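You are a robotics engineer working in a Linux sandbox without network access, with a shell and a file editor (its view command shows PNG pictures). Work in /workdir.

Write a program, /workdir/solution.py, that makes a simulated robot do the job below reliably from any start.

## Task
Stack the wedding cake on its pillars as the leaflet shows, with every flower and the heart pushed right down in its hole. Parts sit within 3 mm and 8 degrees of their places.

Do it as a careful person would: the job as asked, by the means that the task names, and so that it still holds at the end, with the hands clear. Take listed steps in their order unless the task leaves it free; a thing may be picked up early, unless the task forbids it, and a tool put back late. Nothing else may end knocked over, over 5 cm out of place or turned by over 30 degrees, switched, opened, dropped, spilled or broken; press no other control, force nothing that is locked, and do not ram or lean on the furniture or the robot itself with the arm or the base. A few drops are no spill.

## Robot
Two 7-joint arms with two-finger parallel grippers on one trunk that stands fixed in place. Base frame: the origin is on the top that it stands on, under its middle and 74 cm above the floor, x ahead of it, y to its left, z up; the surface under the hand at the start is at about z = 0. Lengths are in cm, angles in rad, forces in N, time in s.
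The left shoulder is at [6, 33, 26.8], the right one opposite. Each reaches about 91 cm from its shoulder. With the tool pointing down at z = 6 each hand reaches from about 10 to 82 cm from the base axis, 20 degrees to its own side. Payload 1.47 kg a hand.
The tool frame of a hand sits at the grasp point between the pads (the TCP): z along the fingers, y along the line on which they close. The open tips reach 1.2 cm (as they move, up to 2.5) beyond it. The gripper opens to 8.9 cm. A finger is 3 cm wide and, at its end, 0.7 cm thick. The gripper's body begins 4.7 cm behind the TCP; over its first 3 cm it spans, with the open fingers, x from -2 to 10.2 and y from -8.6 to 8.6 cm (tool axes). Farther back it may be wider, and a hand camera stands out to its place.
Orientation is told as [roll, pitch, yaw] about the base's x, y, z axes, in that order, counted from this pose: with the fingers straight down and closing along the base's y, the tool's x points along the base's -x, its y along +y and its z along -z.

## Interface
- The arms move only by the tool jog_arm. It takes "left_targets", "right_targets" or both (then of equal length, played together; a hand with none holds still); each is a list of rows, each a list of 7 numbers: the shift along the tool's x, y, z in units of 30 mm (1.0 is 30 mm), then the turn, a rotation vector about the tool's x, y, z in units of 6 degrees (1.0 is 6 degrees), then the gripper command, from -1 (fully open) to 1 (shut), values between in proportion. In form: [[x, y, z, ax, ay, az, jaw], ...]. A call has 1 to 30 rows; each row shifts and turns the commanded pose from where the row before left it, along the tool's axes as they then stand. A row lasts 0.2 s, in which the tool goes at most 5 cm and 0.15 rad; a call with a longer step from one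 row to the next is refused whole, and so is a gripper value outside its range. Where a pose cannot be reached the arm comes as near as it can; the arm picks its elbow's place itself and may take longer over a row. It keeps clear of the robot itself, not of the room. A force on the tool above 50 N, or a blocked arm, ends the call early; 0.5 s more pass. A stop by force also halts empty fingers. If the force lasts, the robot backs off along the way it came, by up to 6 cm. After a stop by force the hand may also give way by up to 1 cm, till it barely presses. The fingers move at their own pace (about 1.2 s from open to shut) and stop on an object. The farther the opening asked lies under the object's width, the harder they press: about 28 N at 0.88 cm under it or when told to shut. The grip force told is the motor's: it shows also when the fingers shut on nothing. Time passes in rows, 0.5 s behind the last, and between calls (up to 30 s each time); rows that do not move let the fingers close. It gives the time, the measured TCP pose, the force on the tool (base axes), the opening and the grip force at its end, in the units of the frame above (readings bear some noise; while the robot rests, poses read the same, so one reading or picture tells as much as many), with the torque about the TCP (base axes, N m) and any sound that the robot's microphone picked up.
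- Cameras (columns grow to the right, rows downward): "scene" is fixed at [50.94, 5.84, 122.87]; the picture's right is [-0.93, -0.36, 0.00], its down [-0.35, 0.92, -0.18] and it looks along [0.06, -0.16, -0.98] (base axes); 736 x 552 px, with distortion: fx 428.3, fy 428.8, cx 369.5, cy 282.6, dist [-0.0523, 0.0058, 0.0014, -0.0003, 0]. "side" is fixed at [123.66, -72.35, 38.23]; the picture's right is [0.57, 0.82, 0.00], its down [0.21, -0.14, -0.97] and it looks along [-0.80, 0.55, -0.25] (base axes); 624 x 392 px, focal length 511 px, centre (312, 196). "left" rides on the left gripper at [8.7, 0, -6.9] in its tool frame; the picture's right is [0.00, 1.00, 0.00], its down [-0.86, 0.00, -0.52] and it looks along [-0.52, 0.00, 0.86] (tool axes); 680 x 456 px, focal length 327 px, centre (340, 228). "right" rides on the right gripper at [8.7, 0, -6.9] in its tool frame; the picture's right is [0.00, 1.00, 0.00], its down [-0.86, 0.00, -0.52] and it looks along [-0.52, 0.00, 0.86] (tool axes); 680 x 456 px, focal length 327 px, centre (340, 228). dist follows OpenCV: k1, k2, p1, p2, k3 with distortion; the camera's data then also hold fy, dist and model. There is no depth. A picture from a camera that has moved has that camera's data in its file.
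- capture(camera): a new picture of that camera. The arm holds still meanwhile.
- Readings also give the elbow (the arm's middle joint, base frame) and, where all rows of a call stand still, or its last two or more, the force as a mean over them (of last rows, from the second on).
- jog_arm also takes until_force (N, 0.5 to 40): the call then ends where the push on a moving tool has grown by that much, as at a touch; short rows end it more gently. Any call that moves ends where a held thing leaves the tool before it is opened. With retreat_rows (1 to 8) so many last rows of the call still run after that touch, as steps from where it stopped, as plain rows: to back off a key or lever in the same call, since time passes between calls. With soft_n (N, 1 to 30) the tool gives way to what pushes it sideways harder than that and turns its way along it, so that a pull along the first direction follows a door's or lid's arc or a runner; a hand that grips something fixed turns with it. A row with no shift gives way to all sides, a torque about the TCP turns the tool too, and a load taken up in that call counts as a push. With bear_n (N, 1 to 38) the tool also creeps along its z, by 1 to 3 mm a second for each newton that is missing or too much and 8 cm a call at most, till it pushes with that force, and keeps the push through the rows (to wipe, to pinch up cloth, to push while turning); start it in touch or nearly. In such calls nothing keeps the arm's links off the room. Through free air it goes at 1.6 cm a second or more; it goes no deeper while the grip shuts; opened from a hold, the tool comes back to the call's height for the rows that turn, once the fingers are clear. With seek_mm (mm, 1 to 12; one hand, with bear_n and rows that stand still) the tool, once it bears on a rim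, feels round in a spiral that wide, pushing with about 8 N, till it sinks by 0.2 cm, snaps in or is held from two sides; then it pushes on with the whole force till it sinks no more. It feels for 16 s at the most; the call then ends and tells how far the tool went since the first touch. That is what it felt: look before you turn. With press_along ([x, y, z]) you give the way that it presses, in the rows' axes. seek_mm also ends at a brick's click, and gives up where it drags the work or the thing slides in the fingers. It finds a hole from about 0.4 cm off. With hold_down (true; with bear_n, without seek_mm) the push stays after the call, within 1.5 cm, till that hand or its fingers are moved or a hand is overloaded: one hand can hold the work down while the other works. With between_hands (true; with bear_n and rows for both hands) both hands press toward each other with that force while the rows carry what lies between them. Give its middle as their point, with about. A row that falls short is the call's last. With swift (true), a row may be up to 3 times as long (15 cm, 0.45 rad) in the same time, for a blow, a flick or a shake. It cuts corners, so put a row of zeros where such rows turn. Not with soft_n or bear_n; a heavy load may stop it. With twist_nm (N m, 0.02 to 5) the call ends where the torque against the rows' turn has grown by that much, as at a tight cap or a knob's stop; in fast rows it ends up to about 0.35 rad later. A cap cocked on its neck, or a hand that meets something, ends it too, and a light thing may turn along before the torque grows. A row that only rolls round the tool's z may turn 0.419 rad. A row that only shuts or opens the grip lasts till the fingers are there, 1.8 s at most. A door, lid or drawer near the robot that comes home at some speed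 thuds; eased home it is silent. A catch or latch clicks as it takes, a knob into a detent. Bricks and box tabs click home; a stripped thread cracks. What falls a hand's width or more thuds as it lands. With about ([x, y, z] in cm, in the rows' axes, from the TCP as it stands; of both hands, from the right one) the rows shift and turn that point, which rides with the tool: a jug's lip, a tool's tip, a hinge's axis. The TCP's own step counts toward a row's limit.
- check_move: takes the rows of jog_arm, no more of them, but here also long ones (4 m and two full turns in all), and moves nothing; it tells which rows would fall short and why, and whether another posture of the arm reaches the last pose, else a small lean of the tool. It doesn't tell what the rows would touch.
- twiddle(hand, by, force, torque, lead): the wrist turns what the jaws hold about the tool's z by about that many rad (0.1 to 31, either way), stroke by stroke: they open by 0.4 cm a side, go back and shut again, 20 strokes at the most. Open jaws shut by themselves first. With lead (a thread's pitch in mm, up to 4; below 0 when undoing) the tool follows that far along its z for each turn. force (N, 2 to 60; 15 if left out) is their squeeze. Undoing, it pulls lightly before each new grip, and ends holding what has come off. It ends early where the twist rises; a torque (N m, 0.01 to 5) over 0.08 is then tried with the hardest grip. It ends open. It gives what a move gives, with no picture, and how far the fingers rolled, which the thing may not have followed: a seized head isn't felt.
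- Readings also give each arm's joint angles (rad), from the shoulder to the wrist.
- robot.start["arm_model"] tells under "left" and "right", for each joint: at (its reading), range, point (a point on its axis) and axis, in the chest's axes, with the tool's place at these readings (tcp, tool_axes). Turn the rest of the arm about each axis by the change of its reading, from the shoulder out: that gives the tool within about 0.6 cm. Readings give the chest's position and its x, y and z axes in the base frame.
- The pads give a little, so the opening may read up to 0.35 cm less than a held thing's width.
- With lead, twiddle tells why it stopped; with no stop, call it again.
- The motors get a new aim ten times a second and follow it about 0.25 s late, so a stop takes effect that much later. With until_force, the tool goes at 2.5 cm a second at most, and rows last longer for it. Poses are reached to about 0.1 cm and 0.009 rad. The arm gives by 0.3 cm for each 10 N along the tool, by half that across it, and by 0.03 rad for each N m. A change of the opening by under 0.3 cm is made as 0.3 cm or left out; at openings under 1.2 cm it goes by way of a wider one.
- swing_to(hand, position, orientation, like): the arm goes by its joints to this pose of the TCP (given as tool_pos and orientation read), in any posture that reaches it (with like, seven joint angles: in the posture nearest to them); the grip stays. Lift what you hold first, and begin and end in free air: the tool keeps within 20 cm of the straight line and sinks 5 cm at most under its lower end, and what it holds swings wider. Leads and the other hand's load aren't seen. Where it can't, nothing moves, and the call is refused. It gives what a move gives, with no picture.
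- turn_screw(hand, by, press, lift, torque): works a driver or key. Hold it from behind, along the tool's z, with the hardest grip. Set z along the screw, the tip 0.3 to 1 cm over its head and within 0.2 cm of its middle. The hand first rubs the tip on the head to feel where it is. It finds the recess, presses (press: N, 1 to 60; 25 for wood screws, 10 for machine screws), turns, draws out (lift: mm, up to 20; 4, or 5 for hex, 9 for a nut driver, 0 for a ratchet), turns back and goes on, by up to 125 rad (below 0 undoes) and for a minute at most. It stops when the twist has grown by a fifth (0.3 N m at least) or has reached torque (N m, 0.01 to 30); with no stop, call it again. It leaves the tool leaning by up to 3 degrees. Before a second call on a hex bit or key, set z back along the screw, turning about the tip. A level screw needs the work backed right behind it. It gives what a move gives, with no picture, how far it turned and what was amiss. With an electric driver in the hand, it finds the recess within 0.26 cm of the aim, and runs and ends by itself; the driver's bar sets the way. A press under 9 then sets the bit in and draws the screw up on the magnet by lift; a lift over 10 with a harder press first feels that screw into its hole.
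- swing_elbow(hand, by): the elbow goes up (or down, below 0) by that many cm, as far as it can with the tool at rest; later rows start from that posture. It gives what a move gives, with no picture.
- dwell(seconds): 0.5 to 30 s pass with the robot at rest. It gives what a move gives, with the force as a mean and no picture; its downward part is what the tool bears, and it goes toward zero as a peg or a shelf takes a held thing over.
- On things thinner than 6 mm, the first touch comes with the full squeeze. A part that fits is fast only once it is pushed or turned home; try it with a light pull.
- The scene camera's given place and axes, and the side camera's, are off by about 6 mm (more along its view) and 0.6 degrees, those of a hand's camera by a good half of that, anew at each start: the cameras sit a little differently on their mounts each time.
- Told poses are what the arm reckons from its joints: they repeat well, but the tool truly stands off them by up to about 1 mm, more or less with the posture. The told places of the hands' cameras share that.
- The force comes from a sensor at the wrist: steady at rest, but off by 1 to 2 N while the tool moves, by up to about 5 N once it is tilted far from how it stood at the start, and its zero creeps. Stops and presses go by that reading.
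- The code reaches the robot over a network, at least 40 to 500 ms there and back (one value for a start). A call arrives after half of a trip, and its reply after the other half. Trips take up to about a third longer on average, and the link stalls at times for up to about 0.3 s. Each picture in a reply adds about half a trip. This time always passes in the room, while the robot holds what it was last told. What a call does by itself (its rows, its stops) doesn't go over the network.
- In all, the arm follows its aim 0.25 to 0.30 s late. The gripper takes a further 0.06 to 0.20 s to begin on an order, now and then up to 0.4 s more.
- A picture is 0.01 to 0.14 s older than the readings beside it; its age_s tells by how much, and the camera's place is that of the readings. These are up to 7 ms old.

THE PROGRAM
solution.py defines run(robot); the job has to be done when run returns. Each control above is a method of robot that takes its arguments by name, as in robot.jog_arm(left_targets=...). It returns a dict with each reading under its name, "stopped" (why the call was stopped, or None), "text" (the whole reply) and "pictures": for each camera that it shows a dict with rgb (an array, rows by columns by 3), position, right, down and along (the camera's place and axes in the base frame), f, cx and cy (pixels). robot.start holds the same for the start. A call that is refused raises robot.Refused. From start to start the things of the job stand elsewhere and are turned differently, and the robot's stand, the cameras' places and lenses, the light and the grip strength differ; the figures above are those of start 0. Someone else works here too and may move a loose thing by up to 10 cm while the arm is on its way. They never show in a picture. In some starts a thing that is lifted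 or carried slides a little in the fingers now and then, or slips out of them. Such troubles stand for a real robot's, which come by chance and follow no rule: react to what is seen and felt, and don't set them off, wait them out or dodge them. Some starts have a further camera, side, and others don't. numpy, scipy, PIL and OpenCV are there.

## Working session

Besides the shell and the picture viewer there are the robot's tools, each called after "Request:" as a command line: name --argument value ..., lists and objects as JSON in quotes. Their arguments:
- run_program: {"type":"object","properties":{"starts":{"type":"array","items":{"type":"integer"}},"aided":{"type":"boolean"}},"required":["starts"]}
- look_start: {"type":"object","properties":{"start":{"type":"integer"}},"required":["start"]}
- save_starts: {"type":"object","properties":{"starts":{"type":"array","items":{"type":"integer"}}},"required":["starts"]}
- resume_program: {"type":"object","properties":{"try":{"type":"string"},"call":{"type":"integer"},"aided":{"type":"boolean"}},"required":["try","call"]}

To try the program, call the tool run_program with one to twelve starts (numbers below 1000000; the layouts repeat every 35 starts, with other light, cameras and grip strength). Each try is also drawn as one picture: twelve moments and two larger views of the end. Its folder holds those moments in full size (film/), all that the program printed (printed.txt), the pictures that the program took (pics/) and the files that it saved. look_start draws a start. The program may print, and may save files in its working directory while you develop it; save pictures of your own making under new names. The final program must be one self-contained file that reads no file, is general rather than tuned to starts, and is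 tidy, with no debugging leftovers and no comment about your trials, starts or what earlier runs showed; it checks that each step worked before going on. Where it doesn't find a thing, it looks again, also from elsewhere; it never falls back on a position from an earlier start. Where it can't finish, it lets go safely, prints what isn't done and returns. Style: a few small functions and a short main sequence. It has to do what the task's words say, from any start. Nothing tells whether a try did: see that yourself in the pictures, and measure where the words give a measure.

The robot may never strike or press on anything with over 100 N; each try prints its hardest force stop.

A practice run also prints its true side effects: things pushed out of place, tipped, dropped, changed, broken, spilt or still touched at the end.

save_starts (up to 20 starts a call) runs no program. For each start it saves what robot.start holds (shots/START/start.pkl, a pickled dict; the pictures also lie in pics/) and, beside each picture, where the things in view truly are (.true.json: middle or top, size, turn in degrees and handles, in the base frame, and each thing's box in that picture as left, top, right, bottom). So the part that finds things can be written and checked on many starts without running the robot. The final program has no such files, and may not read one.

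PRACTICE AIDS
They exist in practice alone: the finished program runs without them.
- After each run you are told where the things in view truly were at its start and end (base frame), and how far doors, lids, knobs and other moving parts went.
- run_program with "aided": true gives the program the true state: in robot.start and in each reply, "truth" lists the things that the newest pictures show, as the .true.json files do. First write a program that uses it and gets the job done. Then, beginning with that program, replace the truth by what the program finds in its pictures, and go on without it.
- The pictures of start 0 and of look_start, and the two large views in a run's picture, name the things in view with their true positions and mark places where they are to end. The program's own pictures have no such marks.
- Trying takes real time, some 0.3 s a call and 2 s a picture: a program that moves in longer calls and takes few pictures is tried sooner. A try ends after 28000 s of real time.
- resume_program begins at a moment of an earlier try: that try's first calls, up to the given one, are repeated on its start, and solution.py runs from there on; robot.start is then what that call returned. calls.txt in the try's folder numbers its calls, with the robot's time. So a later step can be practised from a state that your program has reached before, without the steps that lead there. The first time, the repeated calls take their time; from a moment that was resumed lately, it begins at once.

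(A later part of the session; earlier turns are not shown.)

```bash
cd /workdir && ls runs | tail -20 && wc -l src/* && cat runs/025_start13/log.txt | cut -c1-260 | grep -v "forces" | head -120
```

```text
022_start12
022_start13
022_start14
022_start19
023_start294007
023_start412241
023_start715436
023_start792919
023_start849617
023_start851768
023_start913034
023_start966172
024_start12
024_start13
024_start23
024_start34
025_start12
025_start13
025_start23
025_start34
  180 src/a_kit.py
  306 src/b_arm.py
  346 src/c_see.py
  120 src/d_world.py
  342 src/e_parts.py
  195 src/f_tiers.py
   44 src/g_run.py
   60 src/z_dev.py
 1593 total
[11|p5|16s|1m] leaflet 3 313 slope 1.72 width 39.9 top 28.1 -140.0
[25|p12|42s|2m] survey [(65.35, -28.19, 135.4), (47.88, -5.63, 11.0), (23.31, 7.42, 14.2), (26.08, 27.57, 14.1)] {8}
[29|p13|48s|3m] before pick long pillar seen True cost 0.0 axis [0. 0. 1.] z [ 0.  0. -1.]
[31|p13|52s|3m]   gripped 2.25 28.0 [-0.1  0.2 -0.2]
[36|p14|59s|4m]   view right None 1 None
[37|p15|59s|4m]   view left None 2 1.0
[37|p15|59s|4m] sight long pillar tip [-0.25  0.12  0.  ] head [-0.  0.  0.] gap 2.2
[39|p15|65s|4m]   push 3 depth 7.56 of 7.45 True [0.4 0.2 0.3] 2.2
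[42|p16|68s|4m]   after True
[45|p17|72s|4m] before pick long pillar seen True cost 0.0 axis [0. 0. 1.] z [ 0.  0. -1.]
[47|p17|77s|5m]   gripped 2.25 27.8 [0.2 0.5 0.1]
[52|p18|84s|5m]   view right None 1 None
[53|p19|84s|5m]   view left None 2 1.0
[53|p19|84s|5m] sight long pillar tip [ 1.19 -0.3  -0.  ] head [ 0.01 -0.    0.06] gap 2.25
[55|p20|86s|5m]   view right None 1 None
[56|p21|86s|5m]   view left None 2 1.0
[56|p21|86s|5m] sight long pillar tip [ 0.57  0.22 -0.06] head [ 0.   -0.    0.01] gap 2.25
[57|p22|86s|5m]   view right None 1 None
[58|p23|86s|5m]   view left None 2 1.0
[58|p23|86s|5m] sight long pillar tip [-0.01 -0.01  0.  ] head [ 0. -0.  0.] gap 2.25
[60|p23|90s|6m]   push 3 depth 0.2 of 7.45 True [0.6 0.3 0.7] 2.25
[61|p23|91s|6m]   push 6 depth 0.21 of 7.45 True [ 0.3 -0.6  0. ] 2.25
[63|p24|92s|6m]   view right None 1 None
[64|p25|92s|6m]   view left None 2 1.0
[64|p25|92s|6m] sight long pillar tip [ 0.25 -0.08 -0.04] head [ 0. -0.  0.] gap 2.25
[66|p25|96s|6m]   push 3 depth 0.32 of 7.45 True [0.2 0.3 0.4] 2.25
[67|p25|97s|6m]   push 6 depth 0.34 of 7.45 True [ 0.6 -0.1  0.6] 2.25
[69|p26|98s|6m]   view right None 1 None
[70|p27|98s|6m]   view left None 2 1.0
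[70|p27|98s|6m] sight long pillar tip [ 1.23  0.04 -0.21] head [ 0.01 -0.    0.05] gap 2.25
[70|p27|98s|6m] RETRY Trouble('a long pillar does not go into its hole')
[75|p29|105s|7m] stock [0, 3, 4, 5, 6, 7, 8, 9, 10, 11, 12, 13, 14, 15] [4] [ 65.3 -28.2] [47.9 -5.6]
[77|p30|108s|7m]   view right None 1 None
[78|p31|108s|7m]   view left None 2 1.0
[78|p31|108s|7m] sight long pillar tip [0.31 0.51 0.  ] head [0.02 0.   0.08] gap 2.25
[79|p32|108s|7m]   view right None 1 None
[80|p33|108s|7m]   view left None 2 1.0
[80|p33|108s|7m] sight long pillar tip [-0.01 -0.02  0.  ] head [0. 0. 0.] gap 2.25
[82|p33|112s|7m]   push 3 depth 0.89 of 7.45 True [ 0.2 -0.2 -0.4] 2.25
[83|p33|113s|7m]   push 6 depth 0.97 of 7.45 True [ 0.3  0.2 -0.2] 2.25
[85|p34|114s|8m]   view right None 1 None
[86|p35|114s|8m]   view left None 2 1.0
[86|p35|114s|8m] sight long pillar tip [ 1.2  -0.71 -0.33] head [ 0.03 -0.    0.07] gap 2.25
[88|p36|116s|8m]   view right None 1 None
[89|p37|116s|8m]   view left None 2 1.0
[89|p37|116s|8m] sight long pillar tip [ 1.21  0.77 -0.42] head [0.05 0.   0.1 ] gap 2.25
[91|p38|118s|8m]   view right None 1 None
[92|p39|118s|8m]   view left None 2 1.0
[92|p39|118s|8m] sight long pillar tip [ 0.31  0.26 -0.17] head [0.   0.   0.01] gap 2.25
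[94|p39|122s|8m]   push 3 depth 2.47 of 7.45 True [-0.3  0.2 -0.7] 2.25
[95|p39|123s|8m]   push 6 depth 2.57 of 7.45 True [ 0.1 -0.3 -0.1] 2.25
[96|p39|125s|8m]   push 10 depth 3.03 of 7.45 True [ 0.1 -0.1 -0.3] 2.25
[97|p39|126s|9m] RETRY Trouble('a long pillar does not go into its hole')
[97|p39|126s|9m] CRASH Traceback (most recent call last):
  File "solution.py", line 1590, in run
    _job(robot)
    ~~~~^^^^^^^
  File "solution.py", line 1601, in _job
    fill(w, bottom, LONG)
    ~~~~^^^^^^^^^^^^^^^^^
  File "solution.py", line 1271, in fill
    insert(world, arm, tier, slots[0])
    ~~~~~~^^^^^^^^^^^^^^^^^^^^^^^^^^^^
  File "solution.py", line 1228, in insert
    raise Trouble(f"a {seat.kind.name} does not go into its hole")
<run_path>.Trouble: a long pillar does not go into its hole
```

```bash
cd /workdir && cat src/e_parts.py
```

```text
# ---------------------------------------------------------------- flowers, pillars and the heart

SEARCH = [(66, -12), (66, -32), (52, -22), (36, -16), (46, 10), (60, -48), (26, 6)]
ENTRY = 4.5     # how far above a part the hand starts down
MISHAPS = 4     # how many are borne for each kind of part


def spot_rod(world, kind, views, rough=None):
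    """A pillar or the heart on the table: anywhere, or more surely where it was roughly seen."""
    stands = [solid(tier.base, 0, STAND_TOP, tier.radius) for tier in world.tiers]
    part, score = rod_on_table(kind, views, world.solids(rough)[1:] + stands + [TABLE_EDGE])
    if score > 0.2 and (not rough or score > 0.26 and norm(part.along(5) - rough.along(5)) < 8):
        return part


def spot_loose(world, views):
    """Notes roughly where parts lie about: on the table or, for flowers, also on top of something."""
    for kind in filter(world.missing, (*PILLARS, HEART)):
        if len(views) > 1 and (part := spot_rod(world, kind, views)):
            world.loose.append(part)
    supports = [TABLE] + [piece for holder in world.holders for piece in holder.body()]
    for kind, earlier in product(filter(world.missing, FLOWERS), views[:-1]):
        for head in heads(earlier, views[-1], kind, world.known()):
            resting = 0.6 < clearance(head[None] + 0.8 * UP, 0, supports) < 6.5
            if resting and clearance(head[None], 0, world.fixed[1:]) > 0 and all(norm(head - part.head) > 1.8 for part in world.loose):
                world.loose.append(Part(kind, head - (kind.length - kind.head) * UP, -UP, X))


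def examine(world, arm, rough):
    """Looks closely at a loose part; gives its pose, or None if it is not there."""
    kind, sights = rough.kind, ((-110, 50), (0, 88), (110, 50))
    if kind in FLOWERS:
        views = [arm.look(rough.head, 21, *sight) for sight in sights]
        near = [head for pair in combinations(views, 2) for head in heads(*pair, kind, world.known()) if norm(head - rough.head) < 2.2]
        part = flower_at(np.median(near, 0), kind, views) if near else None
    else:
        views = [arm.look(rough.along(kind.length / 2), 27, *sight) for sight in sights]
        part = spot_rod(world, kind, views, rough) or spot_rod(world, kind, views[::-1], rough)
    log("examine", kind.name, part and (part.head.round(2), part.axis.round(2)), record=dict(rough=rough, part=part))
    return part


def find(world, arm, kind):
    """Finds a part that is not in the rack."""
    views = []
    for lookout in (None, *SEARCH):
        if lookout:
            arm.fingers(FULL_GAP)
            views.append(look_down(arm, *lookout, 46))
            spot_loose(world, views)
            log("spotted", *[(part.kind.colour, *part.head.round()) for part in world.loose])
        for rough in sorted((part for part in world.loose if part.kind is kind), key=lambda part: part.head[2]):
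            part = examine(world, arm, rough)
            world.loose.remove(rough)
            if part:
                world.loose.append(part)
                return part
    raise Trouble(f"a {kind.name} is nowhere to be seen")


def grip_place(part):
    """Where to take a part as it stands or lies: distance from its top, width, and the fingers' reach past it."""
    kind, rise = part.kind, part.axis[2]
    if rise > 0.5:
        return kind.length - 3.6 * kind.shank, 2 * kind.shank, 0.7
    if rise < -0.8 or kind in FLOWERS:
        return kind.head, kind.width, kind.bite
    return 4.9 if kind is HEART else 2.2, 2 * kind.shank, 0.85


def grasps(part):
    """Tool positions, rotations and costs for taking a part. The slant is the angle from the fingers to its tip."""
    kind, (at, width, bite) = part.kind, grip_place(part)
    standing, inverted = part.axis[2] < -0.8, part.axis[2] > 0.5
    if standing:
        options = (0, 180) if kind is HEART else range(0, 360, 15), (0, -12, 12, -24), (0, -0.8, 0.8), [1], [0]
    elif inverted:
        options = range(0, 360, 15), np.r_[108:181:8, -108:-180:-8], (-0.8, 0.8), [1], [0]
    else:
        shares, skews = ((1, 0.75, 0.5, 0.35), (0, -22, 22, -40, 40)) if kind in FLOWERS else ((0.7, 0.5, 0.3, 0.1), [0])
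        options = np.r_[-24:25:6, 156:205:6], np.r_[-112:113:8, -90, 90], (0, -0.8, 0.8), shares, skews
    roll, slant, offset, share, skew = grid(*options)
    across = unit(part.face - part.axis * (part.face @ part.axis) if standing else np.cross(part.axis, UP + 0.02 * X))
    rotations = turn(UP, skew) @ turn(part.axis, roll) @ np.transpose([np.cross(across, part.axis), across, part.axis]) @ turn(Y, -slant)
    positions = part.along(at) - np.einsum("nij,nj->ni", rotations, np.c_[offset, 0 * offset, tip_reach(width) - share * bite])
    sine, cosine = np.sin(np.radians(slant)), np.cos(np.radians(slant))
    if inverted:
        costs = np.abs(np.abs(slant) - 116) / 20 + np.where(offset * sine < 0, 0, np.inf)
    else:
        overhang = share * bite * cosine + 1.5 * np.abs(sine) - offset * sine
        unseen, useless = (slant < -18) & (slant > (-84 if kind in FLOWERS else -52)), (slant < -98) | (slant > 34)
        costs = np.abs(slant) / (80 if kind in FLOWERS and not standing else 10) + 2 * unseen + 3.5 * useless + (at + overhang + kind.sink - kind.length).clip(0)
        costs = np.select([skew == 0, offset * sine > 0.4], [costs, np.abs(slant) / 80 + 7], np.inf)
    costs += np.abs(offset) * (2.5 if standing else 0.5) + 3 * (1 - share) + 3 * np.abs(rotations[:, 2, 1]) + np.abs(wrap(bearing(rotations[:, :, 1]) - 270)) / 360
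    usable = (positions[:, 2] > lowest(rotations, hand_balls(width + SLACK)) + 0.2) & (rotations[:, 2, 2] < -0.2)
    return positions[usable], rotations[usable], costs[usable]


def pick(world, arm, part, solids):
    """Takes a part and lifts it clear, unless it is no longer there."""
    kind, (at, width, _) = part.kind, grip_place(part)
    positions, rotations, costs = grasps(part)
    costs += 4 * sum(np.einsum("nij,ij->n", rotations, failed) > 2.85 for failed in arm.failed_grasps)
    best, q = arm.choose(positions, rotations, costs, ENTRY, width + SLACK, solids)
    arm.failed_grasps.append(rotations[best])
    arm.fingers(width + SLACK)
    arm.travel(positions[best] + ENTRY * UP, rotations[best], q)
    view = world.capture(arm.name)
    log("before pick", kind.name, "seen", view.has(part), "cost", costs[best].round(2), "axis", (part.axis @ rotations[best]).round(2),
        "z", rotations[best][:, 2].round(2), record=dict(part=part, pose=arm.pose))
    if not view.has(part):
        raise Trouble(f"a {kind.name} is not where it was")
    if arm.jog(positions[best], rotations[best], until_force=5) and arm.pose[0][2] > positions[best][2] + 0.3:
        arm.rise(ENTRY)
        raise Trouble(f"the hand met something above a {kind.name}")
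    arm.fingers(width - (0.7 if kind in FLOWERS else 1.2))
    log("  gripped", arm.gap, arm.read("finger_force"), arm.read("contact_force"))
    if not max(arm.asked, 0) + 0.25 < arm.gap < width + 0.6:
        arm.let_go(ENTRY)
        raise Trouble(f"the fingers did not get hold of a {kind.name}")
    position, rotation = arm.pose
    arm.load = part.moved(-rotation.T @ position, rotation.T)
    arm.load.tip[1] -= arm.load.along(at)[1]
    arm.failed_grasps.clear()


def take(world, arm, kind):
    """Gets a part of this kind into the hand: one that lies about, or else one from the rack."""
    rack = world.rack
    if world.missing(kind):
        part = find(world, arm, kind)
        pick(world, arm, part, arm.obstacles(part))
        world.loose.remove(part)
    else:
        slot = min(rack.filled.intersection(rack.slots_for(kind)))
        part = rack.part(slot)
        pick(world, arm, part, [piece for piece in arm.obstacles() if piece not in part.solids()])
        rack.filled.remove(slot)
    arm.rise(5.3)


def free_places(world, arm):
    """Handy places with room around them, between things that are known to stand on the table."""
    known = [holder.hole(slot)[:2] for holder in (world.rack, *world.tiers) for slot in range(len(holder.slots))] + [arm.shoulder[:2]]
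    places = np.transpose(grid(range(10, 80, 3), world.tiers[0].base[1] - np.arange(6, 50, 3), [0]))
    places = places[Delaunay(known).find_simplex(places[:, :2]) >= 0]
    room = clearance(places[:, None] + 2 * UP, 0, world.solids()[1:])
    return places[np.argsort(np.abs(norm(places - arm.shoulder) - 55) / 4 - room.clip(None, 7.5))[:5]]


def lay_down(world, arm):
    """Puts the held part on its side at a free place; if the grip does not allow that, on its head."""
    load, places = arm.load, free_places(world, arm)
    place, yaw, tilt = grid(range(len(places)), range(0, 360, 30), range(-72, 29, 4))
    rotations = tool(yaw, tilt)
    axes, rest = rotations @ load.axis, lowest(rotations, load.balls())
    height = np.maximum(rest, lowest(rotations, hand_balls(arm.gap))) + 0.15
    positions = places[place.astype(int)] - (rotations @ load.head) * [1, 1, 0] + np.outer(height, UP)
    inward = np.abs(wrap(bearing(axes) - arm.facing(positions)))
    costs = np.select([(axes[:, 2] < 0.26) & (axes[:, 2] > -0.5), axes[:, 2] > 0.998], [6 * np.abs(axes[:, 2] + 0.1) + (inward / 90) ** 2, 8], np.inf)
    best, q = arm.choose(positions, rotations, costs + height - rest + place / 4, ENTRY, arm.gap + SLACK, arm.obstacles(), wanted=2)
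    arm.travel(positions[best] + ENTRY * UP, rotations[best], q)
    arm.jog(positions[best] - 0.6 * (axes[best, 2] > 0.9) * UP, rotations[best], 0.5, until_force=3)
    world.loose.append(load.moved(*arm.pose))
    log("laid down", world.loose[-1].head.round(1), world.loose[-1].axis.round(2), "tilt", tilt[best], "drop", (height - rest)[best].round(2))
    arm.let_go(ENTRY + 1)


def upright(load, yaws):
    """Tool rotations that point the load straight down."""
    return turn(UP, yaws) @ Rotation.align_vectors([-UP], [TOOL_DOWN @ load.axis])[0].as_matrix() @ TOOL_DOWN


def free_length(arm):
    """How deep the held part can go into a tier before the fingers come down on it; a hand that lies level stays higher."""
    load, fingers = arm.load, hand_balls(arm.gap)
    rotation = upright(load, 0)
    below_fingers = -(rotation @ load.tip)[2] - lowest(rotation, fingers[fingers[:, 2] > -3])
    return min(load.kind.sink, below_fingers - 0.2, np.inf if load.axis[2] > 0.5 else 4.3)


def hover_over(world, arm, seat):
    """Brings the held part upright over its hole; gives the tool's yaw."""
    load, kind, depth = arm.load, seat.kind, free_length(arm)
    yaws, costs = np.arange(0, 360, 15.0), 0
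    if kind is HEART:
        yaws = bearing(seat.face) - bearing(upright(load, 0) @ load.face) + np.arange(0, 360, 60.0)
        costs = np.tile([0, 2, 2], 2)
    rotations = upright(load, yaws)
    positions = seat.tip + (kind.sink - depth) * UP - rotations @ load.tip
    back = depth + (1.6 if kind.shank < 0.5 else 3.8)
    costs = costs + np.abs(wrap(yaws - 180)) / 180 + (wrap(yaws, 180) / 50) ** 2
    best, q = arm.choose(positions, rotations, costs, back, arm.gap + SLACK, arm.obstacles())
    arm.travel(positions[best] + back * UP, rotations[best], q)
    return yaws[best]


def watch(world, point, twist=0):
    """Sets the left camera to see a point from the side."""
    world.left.aim_camera(point + 2 * UP, 27, twist - 90, 22)


def worth(part, views):
    """How well two views fix a part's tip: they should see it from different sides, and past its head."""
    asides = np.array([np.cross(part.tip - part.head, unit(part.tip - view.frame[0])) for view in views])
    return norm(np.cross(*unit(asides))) * (1 if norm(asides).min() > part.kind.width / 2 + 0.35 else 0.3)


def sight_load(world, arm, hole):
    """The pose of the held part in the hand, from two pictures that are each lined up on the hole below it."""
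    position, rotation = arm.pose
    part, views, pair = arm.load.moved(position, rotation), [], None
    for camera, twist in ((arm.name, None), ("left", None), ("left", -55), ("left", 55)):
        if twist:
            with suppress(Trouble):
                watch(world, hole, twist)
        view = world.capture(camera)
        if view.shows(np.array([hole, part.tip])).all() and view.line_up(hole, part.kind.hole):
            views.append(view)
        pair = max(combinations(views, 2), key=lambda two: worth(part, two), default=None)
        log("  view", camera, twist, len(views), pair and worth(part, pair).round(2))
        if pair and worth(part, pair) > 0.38:
            break
    if not pair or worth(part, pair) < 0.2:
        raise Trouble(f"the hole for a {part.kind.name} is not in sight")
    fit = refit(part, list(pair), 1.5)
    log("sight", part.kind.name, "tip", ((fit.tip - part.tip) @ rotation).round(2), "head", ((fit.head - part.head) @ rotation).round(2),
        "gap", arm.gap, record=dict(load=arm.load, pose=arm.pose, hole=hole, fit=fit))
    return fit.moved(-rotation.T @ position, rotation.T)


def push_in(arm, hole, yaw):
    """Feeds the held part into its hole, and draws it out again if it sticks; gives how deep it is in."""
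    kind, rotation, free, above = arm.load.kind, upright(arm.load, yaw), free_length(arm), arm.pose[0][2]
    at_mouth = hole - rotation @ arm.load.tip
    arm.jog(at_mouth + (0.5 if kind in FLOWERS else 1.0) * UP, rotation)
    for force in (3, 6, 10):
        met = arm.jog(at_mouth - (free + 0.5 * (free == kind.sink)) * UP, rotation, step=0.45, until_force=force)
        depth = at_mouth[2] - arm.pose[0][2]
        log("  push", force, "depth", round(depth, 2), "of", round(free, 2), met, arm.read("contact_force"), arm.gap)
        if depth > free - 0.15 or depth < 0.2 or (force > 3 and depth < 1):
            break
    if depth < 0.5 * kind.sink:
        arm.rise(above - arm.pose[0][2])
    return depth


def press(world, arm, seat, above):
    """Pushes a part right down with the shut fingers; tells whether it is felt to be there."""
    top = seat.along(0) + tip_reach(0.3) * UP
    yaws = np.arange(0, 360, 30.0)
    rotations, solids = tool(yaws), [piece for piece in arm.obstacles() if piece not in seat.solids()]
    best, q = arm.choose(np.tile(top, (len(yaws), 1)), rotations, np.abs(wrap(yaws - bearing(arm.pose[1][:, 1]) + 90)) / 90, above, 0.3, solids)
    arm.fingers(0.3)
    arm.travel(top + above * UP, rotations[best], q)
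    for force in (4, 10):
        arm.jog(top - 0.6 * UP, rotations[best], step=0.4, until_force=force)
        proud = arm.pose[0][2] - top[2]
        log("  press", force, "proud", round(proud, 2))
        if proud < 0.15:
            break
    arm.rise(above - proud)
    return abs(proud) < 0.3


def insert(world, arm, tier, slot):
    """Puts the held part into its hole, right down."""
    seat, hole = tier.part(slot), tier.hole(slot)
    watch(world, hole)
    for _ in range(5):
        yaw = hover_over(world, arm, seat)
        expected, arm.load = arm.load, sight_load(world, arm, hole)
        if norm(arm.load.tip - expected.tip) < 0.6 and (depth := push_in(arm, hole, yaw)) >= 0.5 * seat.kind.sink:
            break
    else:
        raise Trouble(f"a {seat.kind.name} does not go into its hole")
    arm.let_go(ENTRY)
    tier.filled.add(slot)
    seen = world.capture(arm.name).has(seat)
    log("  after", seen)
    if not (seen and abs(depth - seat.kind.sink) < 0.18 or press(world, arm, seat, max(seat.kind.sink - depth, 0) + 2)):
        tier.filled.remove(slot)
        raise Trouble(f"a {seat.kind.name} is not right down in its hole")


def well_held(arm):
    """Whether the part can be put in as it is held: the hand not below it, its tip free and in the camera's view."""
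    load = arm.load
    return load.axis[2] > -0.17 and load.axis[0] < 0.57 and abs(load.axis[1]) < 0.3 and free_length(arm) > 0.55 * load.kind.sink


def take_stock(world, arm, tier, kind):
    """After a mishap, sees anew where the rack and the tier stand and what is in their holes."""
    if arm.load and arm.load.axis[2] < 0.9:
        lay_down(world, arm)
    taken, empty = remeasure(world, world.rack, arm)
    world.rack.filled = (world.rack.filled | taken) - empty
    _, empty = remeasure(world, tier, arm)
    tier.filled -= empty
    for slot in set(tier.slots_for(kind)) - tier.filled - empty:
        if not arm.load and world.missing(kind) and press(world, arm, tier.part(slot), kind.sink + 1):
            tier.filled.add(slot)
    log("stock", sorted(world.rack.filled), sorted(tier.filled), world.rack.base[:2].round(1), tier.base[:2].round(1))


def fill(world, tier, kind):
    """Sets all parts of a kind into a tier, beginning farthest from the watching left hand."""
    arm, mishaps, unsure = world.right, 0, False
    for _ in range(30):
        slots = sorted(set(tier.slots_for(kind)) - tier.filled, key=lambda slot: tier.hole(slot)[1])
        if not slots:
            return
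        try:
            if unsure:
                take_stock(world, arm, tier, kind)
            elif not arm.load:
                take(world, arm, kind)
            elif well_held(arm):
                insert(world, arm, tier, slots[0])
            else:
                lay_down(world, arm)
            unsure = False
        except Trouble as trouble:
            log("RETRY", repr(trouble), say=True, record=dump(world))
            mishaps, unsure = mishaps + 1, True
            if mishaps > MISHAPS:
                raise
    raise Trouble(f"a {kind.name} cannot be taken so that it goes in")


def decorate(world, tier):
    """Sets in a tier's flowers, then its pillars or the heart, and sees from above that none is missing."""
    for _ in range(3):
        for kind in dict.fromkeys(kind for kind, _, _ in tier.slots):
            fill(world, tier, kind)
        taken, empty = remeasure(world, tier, world.right)
        log("checked", tier.name, sorted(taken), sorted(empty), tier.base.round(2), round(tier.yaw, 1))
        if not empty:
            return
        tier.filled -= empty
    raise Trouble(f"the parts do not stay in the {tier.name}")
```

```bash
cd /workdir && cat src/c_see.py && cat tmp/drop.py && cat tmp/z1.py
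```

```text
# ---------------------------------------------------------------- pictures

SOCKET = 0.5    # radius of the socket in a pillar's cap


class View:
    """A picture with its camera; `mount` corrects the camera's told place and axes."""

    def __init__(self, camera, picture, mount):
        self.camera, self.picture, self.mount = camera, picture, mount
        self.focal = np.array([picture["f"], picture.get("fy", picture["f"])])
        self.centre = np.array([picture["cx"], picture["cy"]])
        self.dist = np.zeros(5) if picture.get("dist") is None else np.array(picture["dist"], float)
        self.rgb = cv2.GaussianBlur(np.asarray(picture["rgb"], np.float32), (0, 0), 0.7)
        self.grey = self.rgb.mean(2)
        self.found = {}

    @property
    def frame(self):
        axes = np.array([self.picture[axis] for axis in ("right", "down", "along")]).T
        return self.picture["position"] + axes @ self.mount[:3], axes @ Rotation.from_rotvec(self.mount[3:], degrees=True).as_matrix()

    def pixel(self, points):
        origin, axes = self.frame
        local = (points - origin) @ axes
        x, y = np.moveaxis(local[..., :2] / local[..., 2:].clip(0.1), -1, 0)
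        k1, k2, p1, p2, k3 = self.dist
        r2 = x * x + y * y
        gain = 1 + r2 * (k1 + r2 * (k2 + r2 * k3))
        bent = [x * gain + 2 * p1 * x * y + p2 * (r2 + 2 * x * x), y * gain + p1 * (r2 + 2 * y * y) + 2 * p2 * x * y]
        return np.stack(bent, -1) * self.focal + self.centre

    def rays(self, pixels):
        """Lines of sight, scaled to unit depth."""
        flat = ((pixels - self.centre) / self.focal).reshape(-1, 2)
        if len(flat):
            flat = cv2.undistortPoints(flat[:, None], np.eye(3), self.dist)[:, 0]
        return np.c_[flat, np.ones(len(flat))] @ self.frame[1].T

    def sample(self, image, points, outside=0.0):
        pixels = self.pixel(points)
        return map_coordinates(image, [pixels[..., 1], pixels[..., 0]], order=1, cval=outside)

    def shows(self, points):
        pixels = self.pixel(points)
        return ((pixels > 8) & (pixels < np.array(self.grey.shape[::-1]) - 8)).all(-1)

    @cached_property
    def tints(self):
        """How red and how blue each pixel is against green, without the picture's colour cast."""
        logs = np.log(self.rgb + 10)
        tints = logs[..., ::2] - logs[..., 1:2]
        plain = (np.abs(tints).max(2) < 0.2) & (self.grey > 60)
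        return np.moveaxis(tints - np.median(tints[plain], 0), 2, 0)

    @cached_property
    def greenness(self):
        return (-self.tints.max(0)).clip(0, 0.3)

    def mask(self, colour):
        red, blue = self.tints
        if colour in ("yellow", "gold"):
            return (red > 0.02) & (blue < -0.08) & ((red - blue) * np.sqrt(self.grey / 200) > 0.21)
        if colour == "red":
            return (red > 0.33) & (blue > -0.08) & (red > blue)
        return (blue > 0.14) & (red > 0.03) & (red < blue)

    def bloom(self, colour):
        """Petals of this colour, and calyxes and stems."""
        return np.uint8(self.mask(colour) | (self.greenness > 0.1))

    def blobs(self, colour):
        """Patches of a colour: their middles, and their longer and shorter radii, in pixels."""
        if colour not in self.found:
            if colour == "dark":
                masks = [self.grey < 0.72 * cv2.morphologyEx(self.grey, cv2.MORPH_CLOSE, np.ones((size, size))) for size in (11, 25, 57)]
            else:
                masks = [cv2.morphologyEx(np.uint8(self.mask(colour)), cv2.MORPH_CLOSE, np.ones((3, 3)))]
            found = []
            for outline in (line for mask in masks for line in cv2.findContours(np.uint8(mask), cv2.RETR_LIST, cv2.CHAIN_APPROX_NONE)[0]):
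                moments, area = cv2.moments(outline), -cv2.contourArea(outline, True)
                if area > 2:
                    spread = np.linalg.eigvalsh([[moments["mu20"], moments["mu11"]], [moments["mu11"], moments["mu02"]]])
                    radii = 2 * np.sqrt(spread[::-1].clip(0) / area)
                    if area > 0.8 * np.pi * radii.prod():
                        found.append([moments["m10"] / area, moments["m01"] / area, *radii + 0.5])
            self.found[colour] = np.reshape(found, (-1, 4))
        return self.found[colour]

    def spots(self, colour, height, radius):
        """Where round patches of this colour and size lie, if they are at this height."""
        blobs, origin = self.blobs(colour), self.frame[0]
        rays = self.rays(blobs[:, :2])
        depth = (height - origin[2]) / rays[:, 2]
        size = np.sqrt(blobs[:, 2] * blobs[:, 3]) * depth / self.focal[0] / radius
        return (origin + rays * depth[:, None])[(size > 0.6) & (size < 1.5) & (blobs[:, 2] < 2.2 * blobs[:, 3])]

    def spot_near(self, colour, point, radius, within):
        spots = self.spots(colour, point[2], radius)
        if len(spots) and norm(spots - point).min() < within:
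            return spots[norm(spots - point).argmin()]

    def plain_round(self, point, radius):
        """Whether the level surface round a disc is plain, as it is round a hole."""
        around = self.sample(self.grey, point + (radius + 0.7) * heading(np.arange(0, 360, 30.0)))
        return around.min() > 0.75 * around.max()

    def hole_near(self, point, radius, within):
        """The exact middle of a hole, from its rim."""
        middle = self.spot_near("dark", point, radius, within)
        if middle is None:
            return None
        spokes, steps = heading(np.arange(0, 360, 10.0)), np.linspace(0.4, 1.7, 40) * radius
        for _ in range(2):
            profiles = self.sample(self.grey, middle + spokes[:, None] * steps[:, None])
            rim = steps[np.gradient(profiles, axis=1).argmax(1)]
            fit = least_squares(lambda v: spokes[:, :2] @ v[:2] + v[2] - rim, [0, 0, radius], loss="cauchy", f_scale=0.02)
            middle = middle + [*fit.x[:2], 0]
        return middle if np.median(np.abs(fit.fun)) < 0.04 else None

    def darkness(self, point, radius, reach):
        """Shifts in pixels round a point, and for each how much darker a level disc there is than its rim."""
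        shifts = np.transpose(grid(*[np.linspace(-reach, reach, 61)] * 2)) * self.focal / norm(point - self.frame[0])
        spokes = heading(np.arange(0, 360, 20.0))
        inside, outside = (map_coordinates(np.log(self.grey + 10), (self.pixel(point + r * spokes) + shifts[:, None]).T[::-1], order=1, mode="nearest")
                           for r in (0.6 * radius, radius + 0.25))
        return shifts, np.percentile(outside, 25, axis=0) - inside.mean(0)

    def line_up(self, hole, radius):
        """Shifts the picture so that the hole near this point falls on it; tells whether there is one."""
        shifts, contrast = self.darkness(hole, radius, 0.8)
        if contrast.max() < 0.12:
            return False
        self.centre = self.centre + np.average(shifts, 0, (contrast - 0.85 * contrast.max()).clip(0))
        return True

    def has(self, part):
        """Whether the part is seen to be at this pose: a pillar by its outline or socket, others by their colour."""
        if part.kind in PILLARS and part.axis[2] > -0.8:
            return rod_score(self, part.kind, part.tip + np.outer([-0.2, 0, 0.2], np.cross(part.axis, UP)), np.tile(part.axis, (3, 1))).max() > 0.1
        if part.kind in PILLARS:
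            return self.darkness(part.along(0), SOCKET, 0.4)[1].max() > 0.15
        spokes = turn(unit(part.head - self.frame[0]), np.arange(0, 360, 30.0)) @ self.frame[1][:, 0]
        points = part.head + np.multiply.outer([0.2, 0.45, 0.7], spokes) * part.kind.width / 2
        return self.sample(np.float32(self.bloom(part.kind.colour)), points).mean() > 0.3

    def patches(self, colour, known):
        """Middles and radii, in pixels, of the heads of a colour, apart from the known round things."""
        _, labels = cv2.connectedComponents(cv2.morphologyEx(self.bloom(colour), cv2.MORPH_CLOSE, np.ones((5, 5))))
        labels *= self.mask(colour)
        hulls = [cv2.moments(cv2.convexHull(cv2.findNonZero(np.uint8(labels == label)))) for label in np.flatnonzero(np.bincount(labels.ravel()) > 12) if label]
        found = np.reshape([[hull["m10"] / hull["m00"], hull["m01"] / hull["m00"], np.sqrt(hull["m00"] / np.pi)] for hull in hulls if hull["m00"]], (-1, 3))
        for point, radius in known:
            found = found[norm(np.cross(unit(self.rays(found[:, :2])), point - self.frame[0])) > radius]
        return found


def crossings(first, second, first_pixels, second_pixels):
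    """Where pairs of lines of sight come nearest, and by how much they miss each other."""
    a, b, start, base = unit(first.rays(first_pixels)), unit(second.rays(second_pixels)), first.frame[0], second.frame[0] - first.frame[0]
    normal = np.cross(a, b)
    s, t = ((np.cross(base, ray) * normal).sum(1) / (norm(normal) ** 2).clip(1e-9) for ray in (b, a))
    near, far = start + s[:, None] * a, start + base + t[:, None] * b
    return (near + far) / 2, np.where((s > 5) & (t > 5) & (norm(normal) > 0.12), norm(near - far), np.inf)


def heads(first, second, kind, known=()):
    """Places where both views show a patch of the colour and size of this kind's head."""
    pairs = np.reshape(list(product(first.patches(kind.colour, known), second.patches(kind.colour, known))), (-1, 2, 3))
    points, miss = crossings(first, second, pairs[:, 0, :2], pairs[:, 1, :2])
    sizes = np.array([pairs[:, k, 2] * ((points - view.frame[0]) @ view.frame[1][:, 2]) / view.focal[0] for k, view in enumerate((first, second))])
    sizes /= 1.8 if kind is HEART else kind.width / 2
    return points[(miss < 0.9) & (sizes.min(0) > 0.4) & (sizes.max(0) < 1.4) & (points[:, 2] > -1)]


def flower_at(head, kind, views):
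    """The pose of the flower whose head is about here. One that shows no stem can only be standing on it."""
    rise, stem = np.linspace(-1, 1, 1500), kind.length - kind.head
    axes = heading(137.5 * np.arange(len(rise))) * np.sqrt(1 - rise ** 2)[:, None] + np.outer(rise, UP)
    stems = head + axes[:, None] * np.linspace(kind.head + 0.8, stem, 8)[:, None]
    green = sum(np.sqrt(view.sample(cv2.dilate(view.greenness, np.ones((3, 3))), stems).mean(1)) for view in views) * (stems[:, -1, 2] > -0.5)
    best = green.argmax()
    log("  stem", kind.name, head.round(2), axes[best].round(2), green[best].round(2))
    if abs(head[2] - stem) < 0.6 and (green[best] < 1 or axes[best, 2] < -0.9):
        return Part(kind, head * [1, 1, 0], -UP, X)
    if green[best] < 0.7:
        return None
    part = refit(Part(kind, stems[best, -1], axes[best], X), views, 0.8)
    if part.axis[2] > 0.97:
        return Part(kind, np.array([*part.along(2.5)[:2], max(part.tip[2], kind.length)]), UP, X)
    return part


def textured_points(first, second):
    """Points on printed or patterned things that both views show."""
    (here, looks), (there, others) = (cv2.SIFT_create(contrastThreshold=0.015).detectAndCompute(np.uint8(view.grey), None) for view in (first, second))
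    if min(len(here), len(there)) < 2:
        return np.zeros((0, 3))
    pairs = [(*here[best.queryIdx].pt, *there[best.trainIdx].pt) for best, next_best in cv2.BFMatcher().knnMatch(looks, others, 2)
             if best.distance < 0.75 * next_best.distance]
    points, miss = crossings(first, second, *np.split(np.reshape(pairs, (-1, 4)), 2, 1))
    points = points[miss < 0.6]
    return points[cKDTree(points).query_ball_point(points, 5, return_length=True) > 3]


def marks(holder):
    """What may be seen of each slot: its hole, or its flower's head. Yields slot, colour, point, radius."""
    for slot, (kind, _, _) in enumerate(holder.slots):
        yield slot, "dark", holder.hole(slot), kind.hole
        if kind in FLOWERS and slot in holder.filled:
            yield slot, kind.colour, holder.part(slot).head, kind.width / 2


def locate(holder, views, level, near=None):
    """Finds the pattern of a holder whose underside is at `level`; tells whether it did. A head counts more than a hole."""
    model = replace(holder, base=level * UP, yaw=0.0)
    pairs = [(slot, 1.1 if colour == "dark" else 1.5, *point[:2], *spot[:2]) for view in views for slot, colour, point, radius in marks(model)
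             for spot in view.spots(colour, point[2], radius) if norm(spot) < 110 and (colour != "dark" or view.plain_round(spot, radius))]
    if not pairs:
        return False
    (slots, weights), own, seen = np.array(pairs)[:, :2].T, np.array(pairs)[:, 2:4], np.array(pairs)[:, 4:]
    period, votes = 120 if holder.plate else 360, []
    for yaw in range(0, period, 2):
        centres = seen - own @ turn(UP, yaw)[:2, :2].T
        tree, support = cKDTree(centres), np.zeros((len(pairs), len(holder.slots)))
        close = tree.sparse_distance_matrix(tree, 0.7, output_type="ndarray")
        np.maximum.at(support, (close["i"], slots[close["j"]].astype(int)), weights[close["j"]] - close["v"] / 5)
        evidence = support.sum(1) * (near is None or norm(centres - near[:2]) < 13)
        votes.append((evidence.max(), yaw, norm(centres - centres[evidence.argmax()]) < 0.7))
    evidence, yaw, agree = max(votes, key=lambda vote: vote[0])
    if evidence < (4 if holder.plate else 9.5):
        return False
    fit = least_squares(lambda v: (own[agree] @ turn(UP, v[2])[:2, :2].T + v[:2] - seen[agree]).ravel(), [*seen[agree].mean(0), yaw])
    holder.base = np.array([*fit.x[:2], level])
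    holder.yaw += wrap(fit.x[2] - holder.yaw, period)
    return True


def refine(holders, views, mounts=()):
    """Fits the holders' poses, and the mounts given, to the marks in the views."""
    sightings = []
    for view, holder in product(views, holders):
        for index, (_, colour, point, radius) in enumerate(marks(holder)):
            distance = norm(point - view.frame[0])
            spot = view.hole_near(point, radius, 0.8) if colour == "dark" else view.spot_near(colour, point, radius, 0.8)
            if spot is not None and distance < 60:
                blur = 0.3 if point[2] == holder.hole(0)[2] else 0.3 + 30 / distance
                sightings.append((view, holder, index, view.pixel(spot), blur))

    def misses(values):
        for holder, (x, y, yaw) in zip(holders, values[:3 * len(holders)].reshape(-1, 3)):
            holder.base, holder.yaw = np.array([x, y, holder.base[2]]), yaw
        for mount, value in zip(mounts, values[3 * len(holders):].reshape(-1, 6)):
            mount[:] = value
        points = {holder: [mark[2] for mark in marks(holder)] for holder in holders}
        seen = [(view.pixel(points[holder][index]) - pixel) / blur for view, holder, index, pixel, blur in sightings]
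        return np.concatenate(seen + [mount / 0.35 for mount in mounts] + [(values - first) / 20])

    first = np.concatenate([[*holder.base[:2], holder.yaw] for holder in holders] + list(mounts))
    misses(least_squares(misses, first, loss="soft_l1", max_nfev=25).x)


def occupancy(holder, views):
    """The slots whose part is seen, and the others whose hole is seen."""
    slots = range(len(holder.slots))
    taken = {slot for view, slot in product(views, slots) if view.has(holder.part(slot))}
    holes = {slot for view, slot in product(views, slots) if view.spot_near("dark", holder.hole(slot), holder.slots[slot][0].hole, 0.5) is not None}
    return taken, holes - taken


def outline_score(view, kind, tips, axes):
    """How well the outline of the stem or shaft fits the picture, for each of many poses."""
    taper = 2.2 * kind.shank
    bare = kind.sink - 0.5 if kind in FLOWERS else kind.length - 4
    up = np.r_[np.linspace(0.25, 1, 4) * taper, np.linspace(taper, bare, 9)[1:]]
    radii = np.interp(up, [0, taper], [kind.tip, kind.shank])
    sight = unit(tips - view.frame[0])
    side = unit(np.cross(axes, sight))
    forward = np.cross(sight, side)
    middles = tips[:, None] - up[:, None] * axes[:, None]
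    blur = 1.3 * norm(tips[0] - view.frame[0]) / view.focal[0]
    end = tips + kind.tip * np.abs((sight * axes).sum(1))[:, None] * forward
    edges = [(middles + sign * radii[:, None] * side[:, None], sign * side[:, None]) for sign in (-1, 1)] + [(end[:, None], forward[:, None])]
    scores = []
    for points, outward in edges:
        if kind in FLOWERS:
            step = view.sample(view.greenness, points - blur * outward) - view.sample(view.greenness, points + blur * outward)
        else:
            step = norm(np.stack([view.sample(image, points - blur * outward) - view.sample(image, points + blur * outward)
                                  for image in (np.log(view.grey + 10), *view.tints)], -1))
        scores.append(np.sqrt(step.clip(0, 0.5) + 0.01).mean(1))
    return np.sqrt(scores[0] * scores[1]) + 0.25 * scores[2]


def refit(part, views, reach):
    """The pose near this one whose outline fits the views best; `reach` is how far it may be off."""
    kind, head, tip = part.kind, part.head, part.tip
    offsets = np.linspace(-1, 1, 25)
    at_head, at_tip = np.array(grid(offsets, offsets))[..., None]
    for scale in (reach, reach / 2, 0.2, 0.1):
        for view in views + [None] * (kind in FLOWERS):
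            axis = unit(tip - head)
            if view:
                side = unit(np.cross(axis, tip - view.frame[0]))
                heads, tips = head + at_head * scale * side / 2, tip + at_tip * scale * side
            else:
                heads, tips = [end + np.outer(offsets * min(scale, 1), axis) for end in (head, tip)]
            score = sum(outline_score(one, kind, tips, unit(tips - heads)) for one in ([view] if view else views))
            score -= (0.1 if kind in FLOWERS else 0.6) * norm(heads - part.head) + 0.02 * norm(tips - part.tip)
            head, tip = heads[score.argmax()], tips[score.argmax()]
    return Part(kind, tip, unit(tip - head), part.face)


def rod_score(view, kind, tips, axes):
    """How steadily the brightness steps across the sides and ends of a pillar or the heart's stem, for each of many poses."""
    up = np.linspace(0, kind.length - 4 * (kind is HEART), 24)[:, None]
    radii = np.interp(up, [0, 2.2 * kind.shank, kind.length - 1, kind.length], [kind.tip, kind.shank, kind.shank, kind.width / 2])
    side, ahead, logs = unit(np.cross(axes, tips - view.frame[0]))[:, None], axes[:, None], np.log(view.grey + 10)
    middles = tips[:, None] - up * ahead
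    edges = (middles + radii * side, side), (middles - radii * side, -side), (middles[:, :1], ahead), (middles[:, -1:], -ahead)
    steps = [view.sample(logs, points - 0.15 * outward) - view.sample(logs, points + 0.15 * outward) for points, outward in edges]
    one, other, tip, top = (np.abs((np.sign(step) * np.abs(step).clip(0, 0.2) ** 0.5).mean(1)) for step in steps)
    if kind is HEART:
        return (np.sqrt(one * other) + 0.3 * tip) * view.sample(np.float32(view.mask(kind.colour)), tips - (kind.length - kind.head) * axes)
    return np.sqrt(one * other) + 0.3 * np.sqrt(tip * top)


def rod_on_table(kind, views, solids):
    """The pillar or heart on the open table that has a side on a straight edge of the last view and fits all views best; and its score."""
    origin, lines = views[-1].frame[0], cv2.createLineSegmentDetector(quant=1.0).detect(np.uint8(views[-1].grey))[0]
    rays = views[-1].rays(lines.reshape(-1, 2))
    ends = (origin + rays * (kind.shank - origin[2]) / rays[:, 2:]).reshape(-1, 2, 3)
    middles, spans = ends.mean(1), ends[:, 1] - ends[:, 0]
    in_sight = clearance(middles[:, None] + unit(origin - middles)[:, None] * np.arange(0, 30, 1.5)[:, None], 0, solids) > 1
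    lines = np.flatnonzero(in_sight & (norm(spans) > 1.5) & (norm(spans) < kind.length) & (norm(middles) < 90))
    if not len(lines):
        return None, 0
    line, way, aside, along = np.array(grid(lines, (-1, 1), (-kind.shank, kind.shank), np.arange(0, kind.length, 0.2)))[..., None]
    axes = unit(spans)[line[:, 0].astype(int)] * way
    tips = middles[line[:, 0].astype(int)] + axes * along + np.cross(axes, UP) * aside
    scores = np.sort([rod_score(view, kind, tips, axes) for view in views], 0)
    scores = np.sqrt(scores[-2] * np.median(scores, 0))
    log("  rod", kind.name, scores.max().round(2), tips[scores.argmax()].round(1), axes[scores.argmax()].round(2))
    return Part(kind, tips[scores.argmax()], axes[scores.argmax()], UP), scores.max()




def _job(robot):
    w = World(robot)
    (bottom, middle, top), arm = w.tiers, w.right
    survey(w)
    rng = np.random.default_rng(int(abs(bottom.base[0]) * 1000))
    fill(w, bottom, LONG)
    stack(w, middle, bottom)
    middle.slots[0] = (HEART, *middle.slots[0][1:])
    middle.slots[4] = middle.slots[5] = (LONG, *middle.slots[5][1:])
    for kind in (HEART, SHORT):
        take(w, arm, kind)
        place = free_places(w, arm)[0] + [*rng.normal(0, 1.5, 2), 0]
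        rotations = turn(heading(bearing(bottom.base - place) + 90 + rng.uniform(-10, 70)), 12) @ upright(arm.load, np.arange(0, 360, 30.0))
        positions = place + rng.uniform(0.5, 2) * UP - rotations @ arm.load.tip
        best, q = arm.choose(positions, rotations, np.zeros(len(positions)), 0, arm.gap + 2, arm.obstacles())
        arm.travel(positions[best], rotations[best], q)
        arm.load = None
        arm.fingers(FULL_GAP)
        w.call("dwell", seconds=3)
        arm.rise(10)
        log("dropped", kind.name, place.round(1))
        try:
            fill(w, middle, kind)
            log("filled", kind.name, say=True)
        except Trouble as trouble:
            log("GAVE UP", kind.name, trouble, say=True)
            clear_hands(w)
            w.rack.slots = [s if s[0] is not kind else (RED, *s[1:]) for s in w.rack.slots]
    log("end", record=dump(w))
MISHAPS = 1
exec(open('/workdir/dev/offline.py').read())
ims=[];lab=[]
for run,ns in (('021_start193',(80,88)),('021_start192',(52,56)),('021_start179',(76,)),('021_start196',(82,))):
  for n,w,r in recs(run):
    if w[0]=='sight' and n in ns:
        views=[PV(run,n-1),PV(run,n)]
        for v in views: v.line_up(r['hole'],.35)
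        f=mkpart(r['fit']);P,R=r['pose'];p=mkpart(r['load']).moved(P,R)
        print(run,n,(f.tip-r['hole']).round(2),f.axis.round(2),[(round(norm(np.cross(f.axis,unit(f.tip-v.frame[0]))),2),outline_score(v,f.kind,f.tip[None],f.axis[None])[0].round(2)) for v in views],(f.tip-p.tip).round(2))
        for v in views:
            im=draw(v,[f],40,3,at=f.tip);ims.append(im);lab.append(f'{run[-3:]} p{n}')
montage(ims,4,1.0,'/workdir/tmp/m.png',lab)
```

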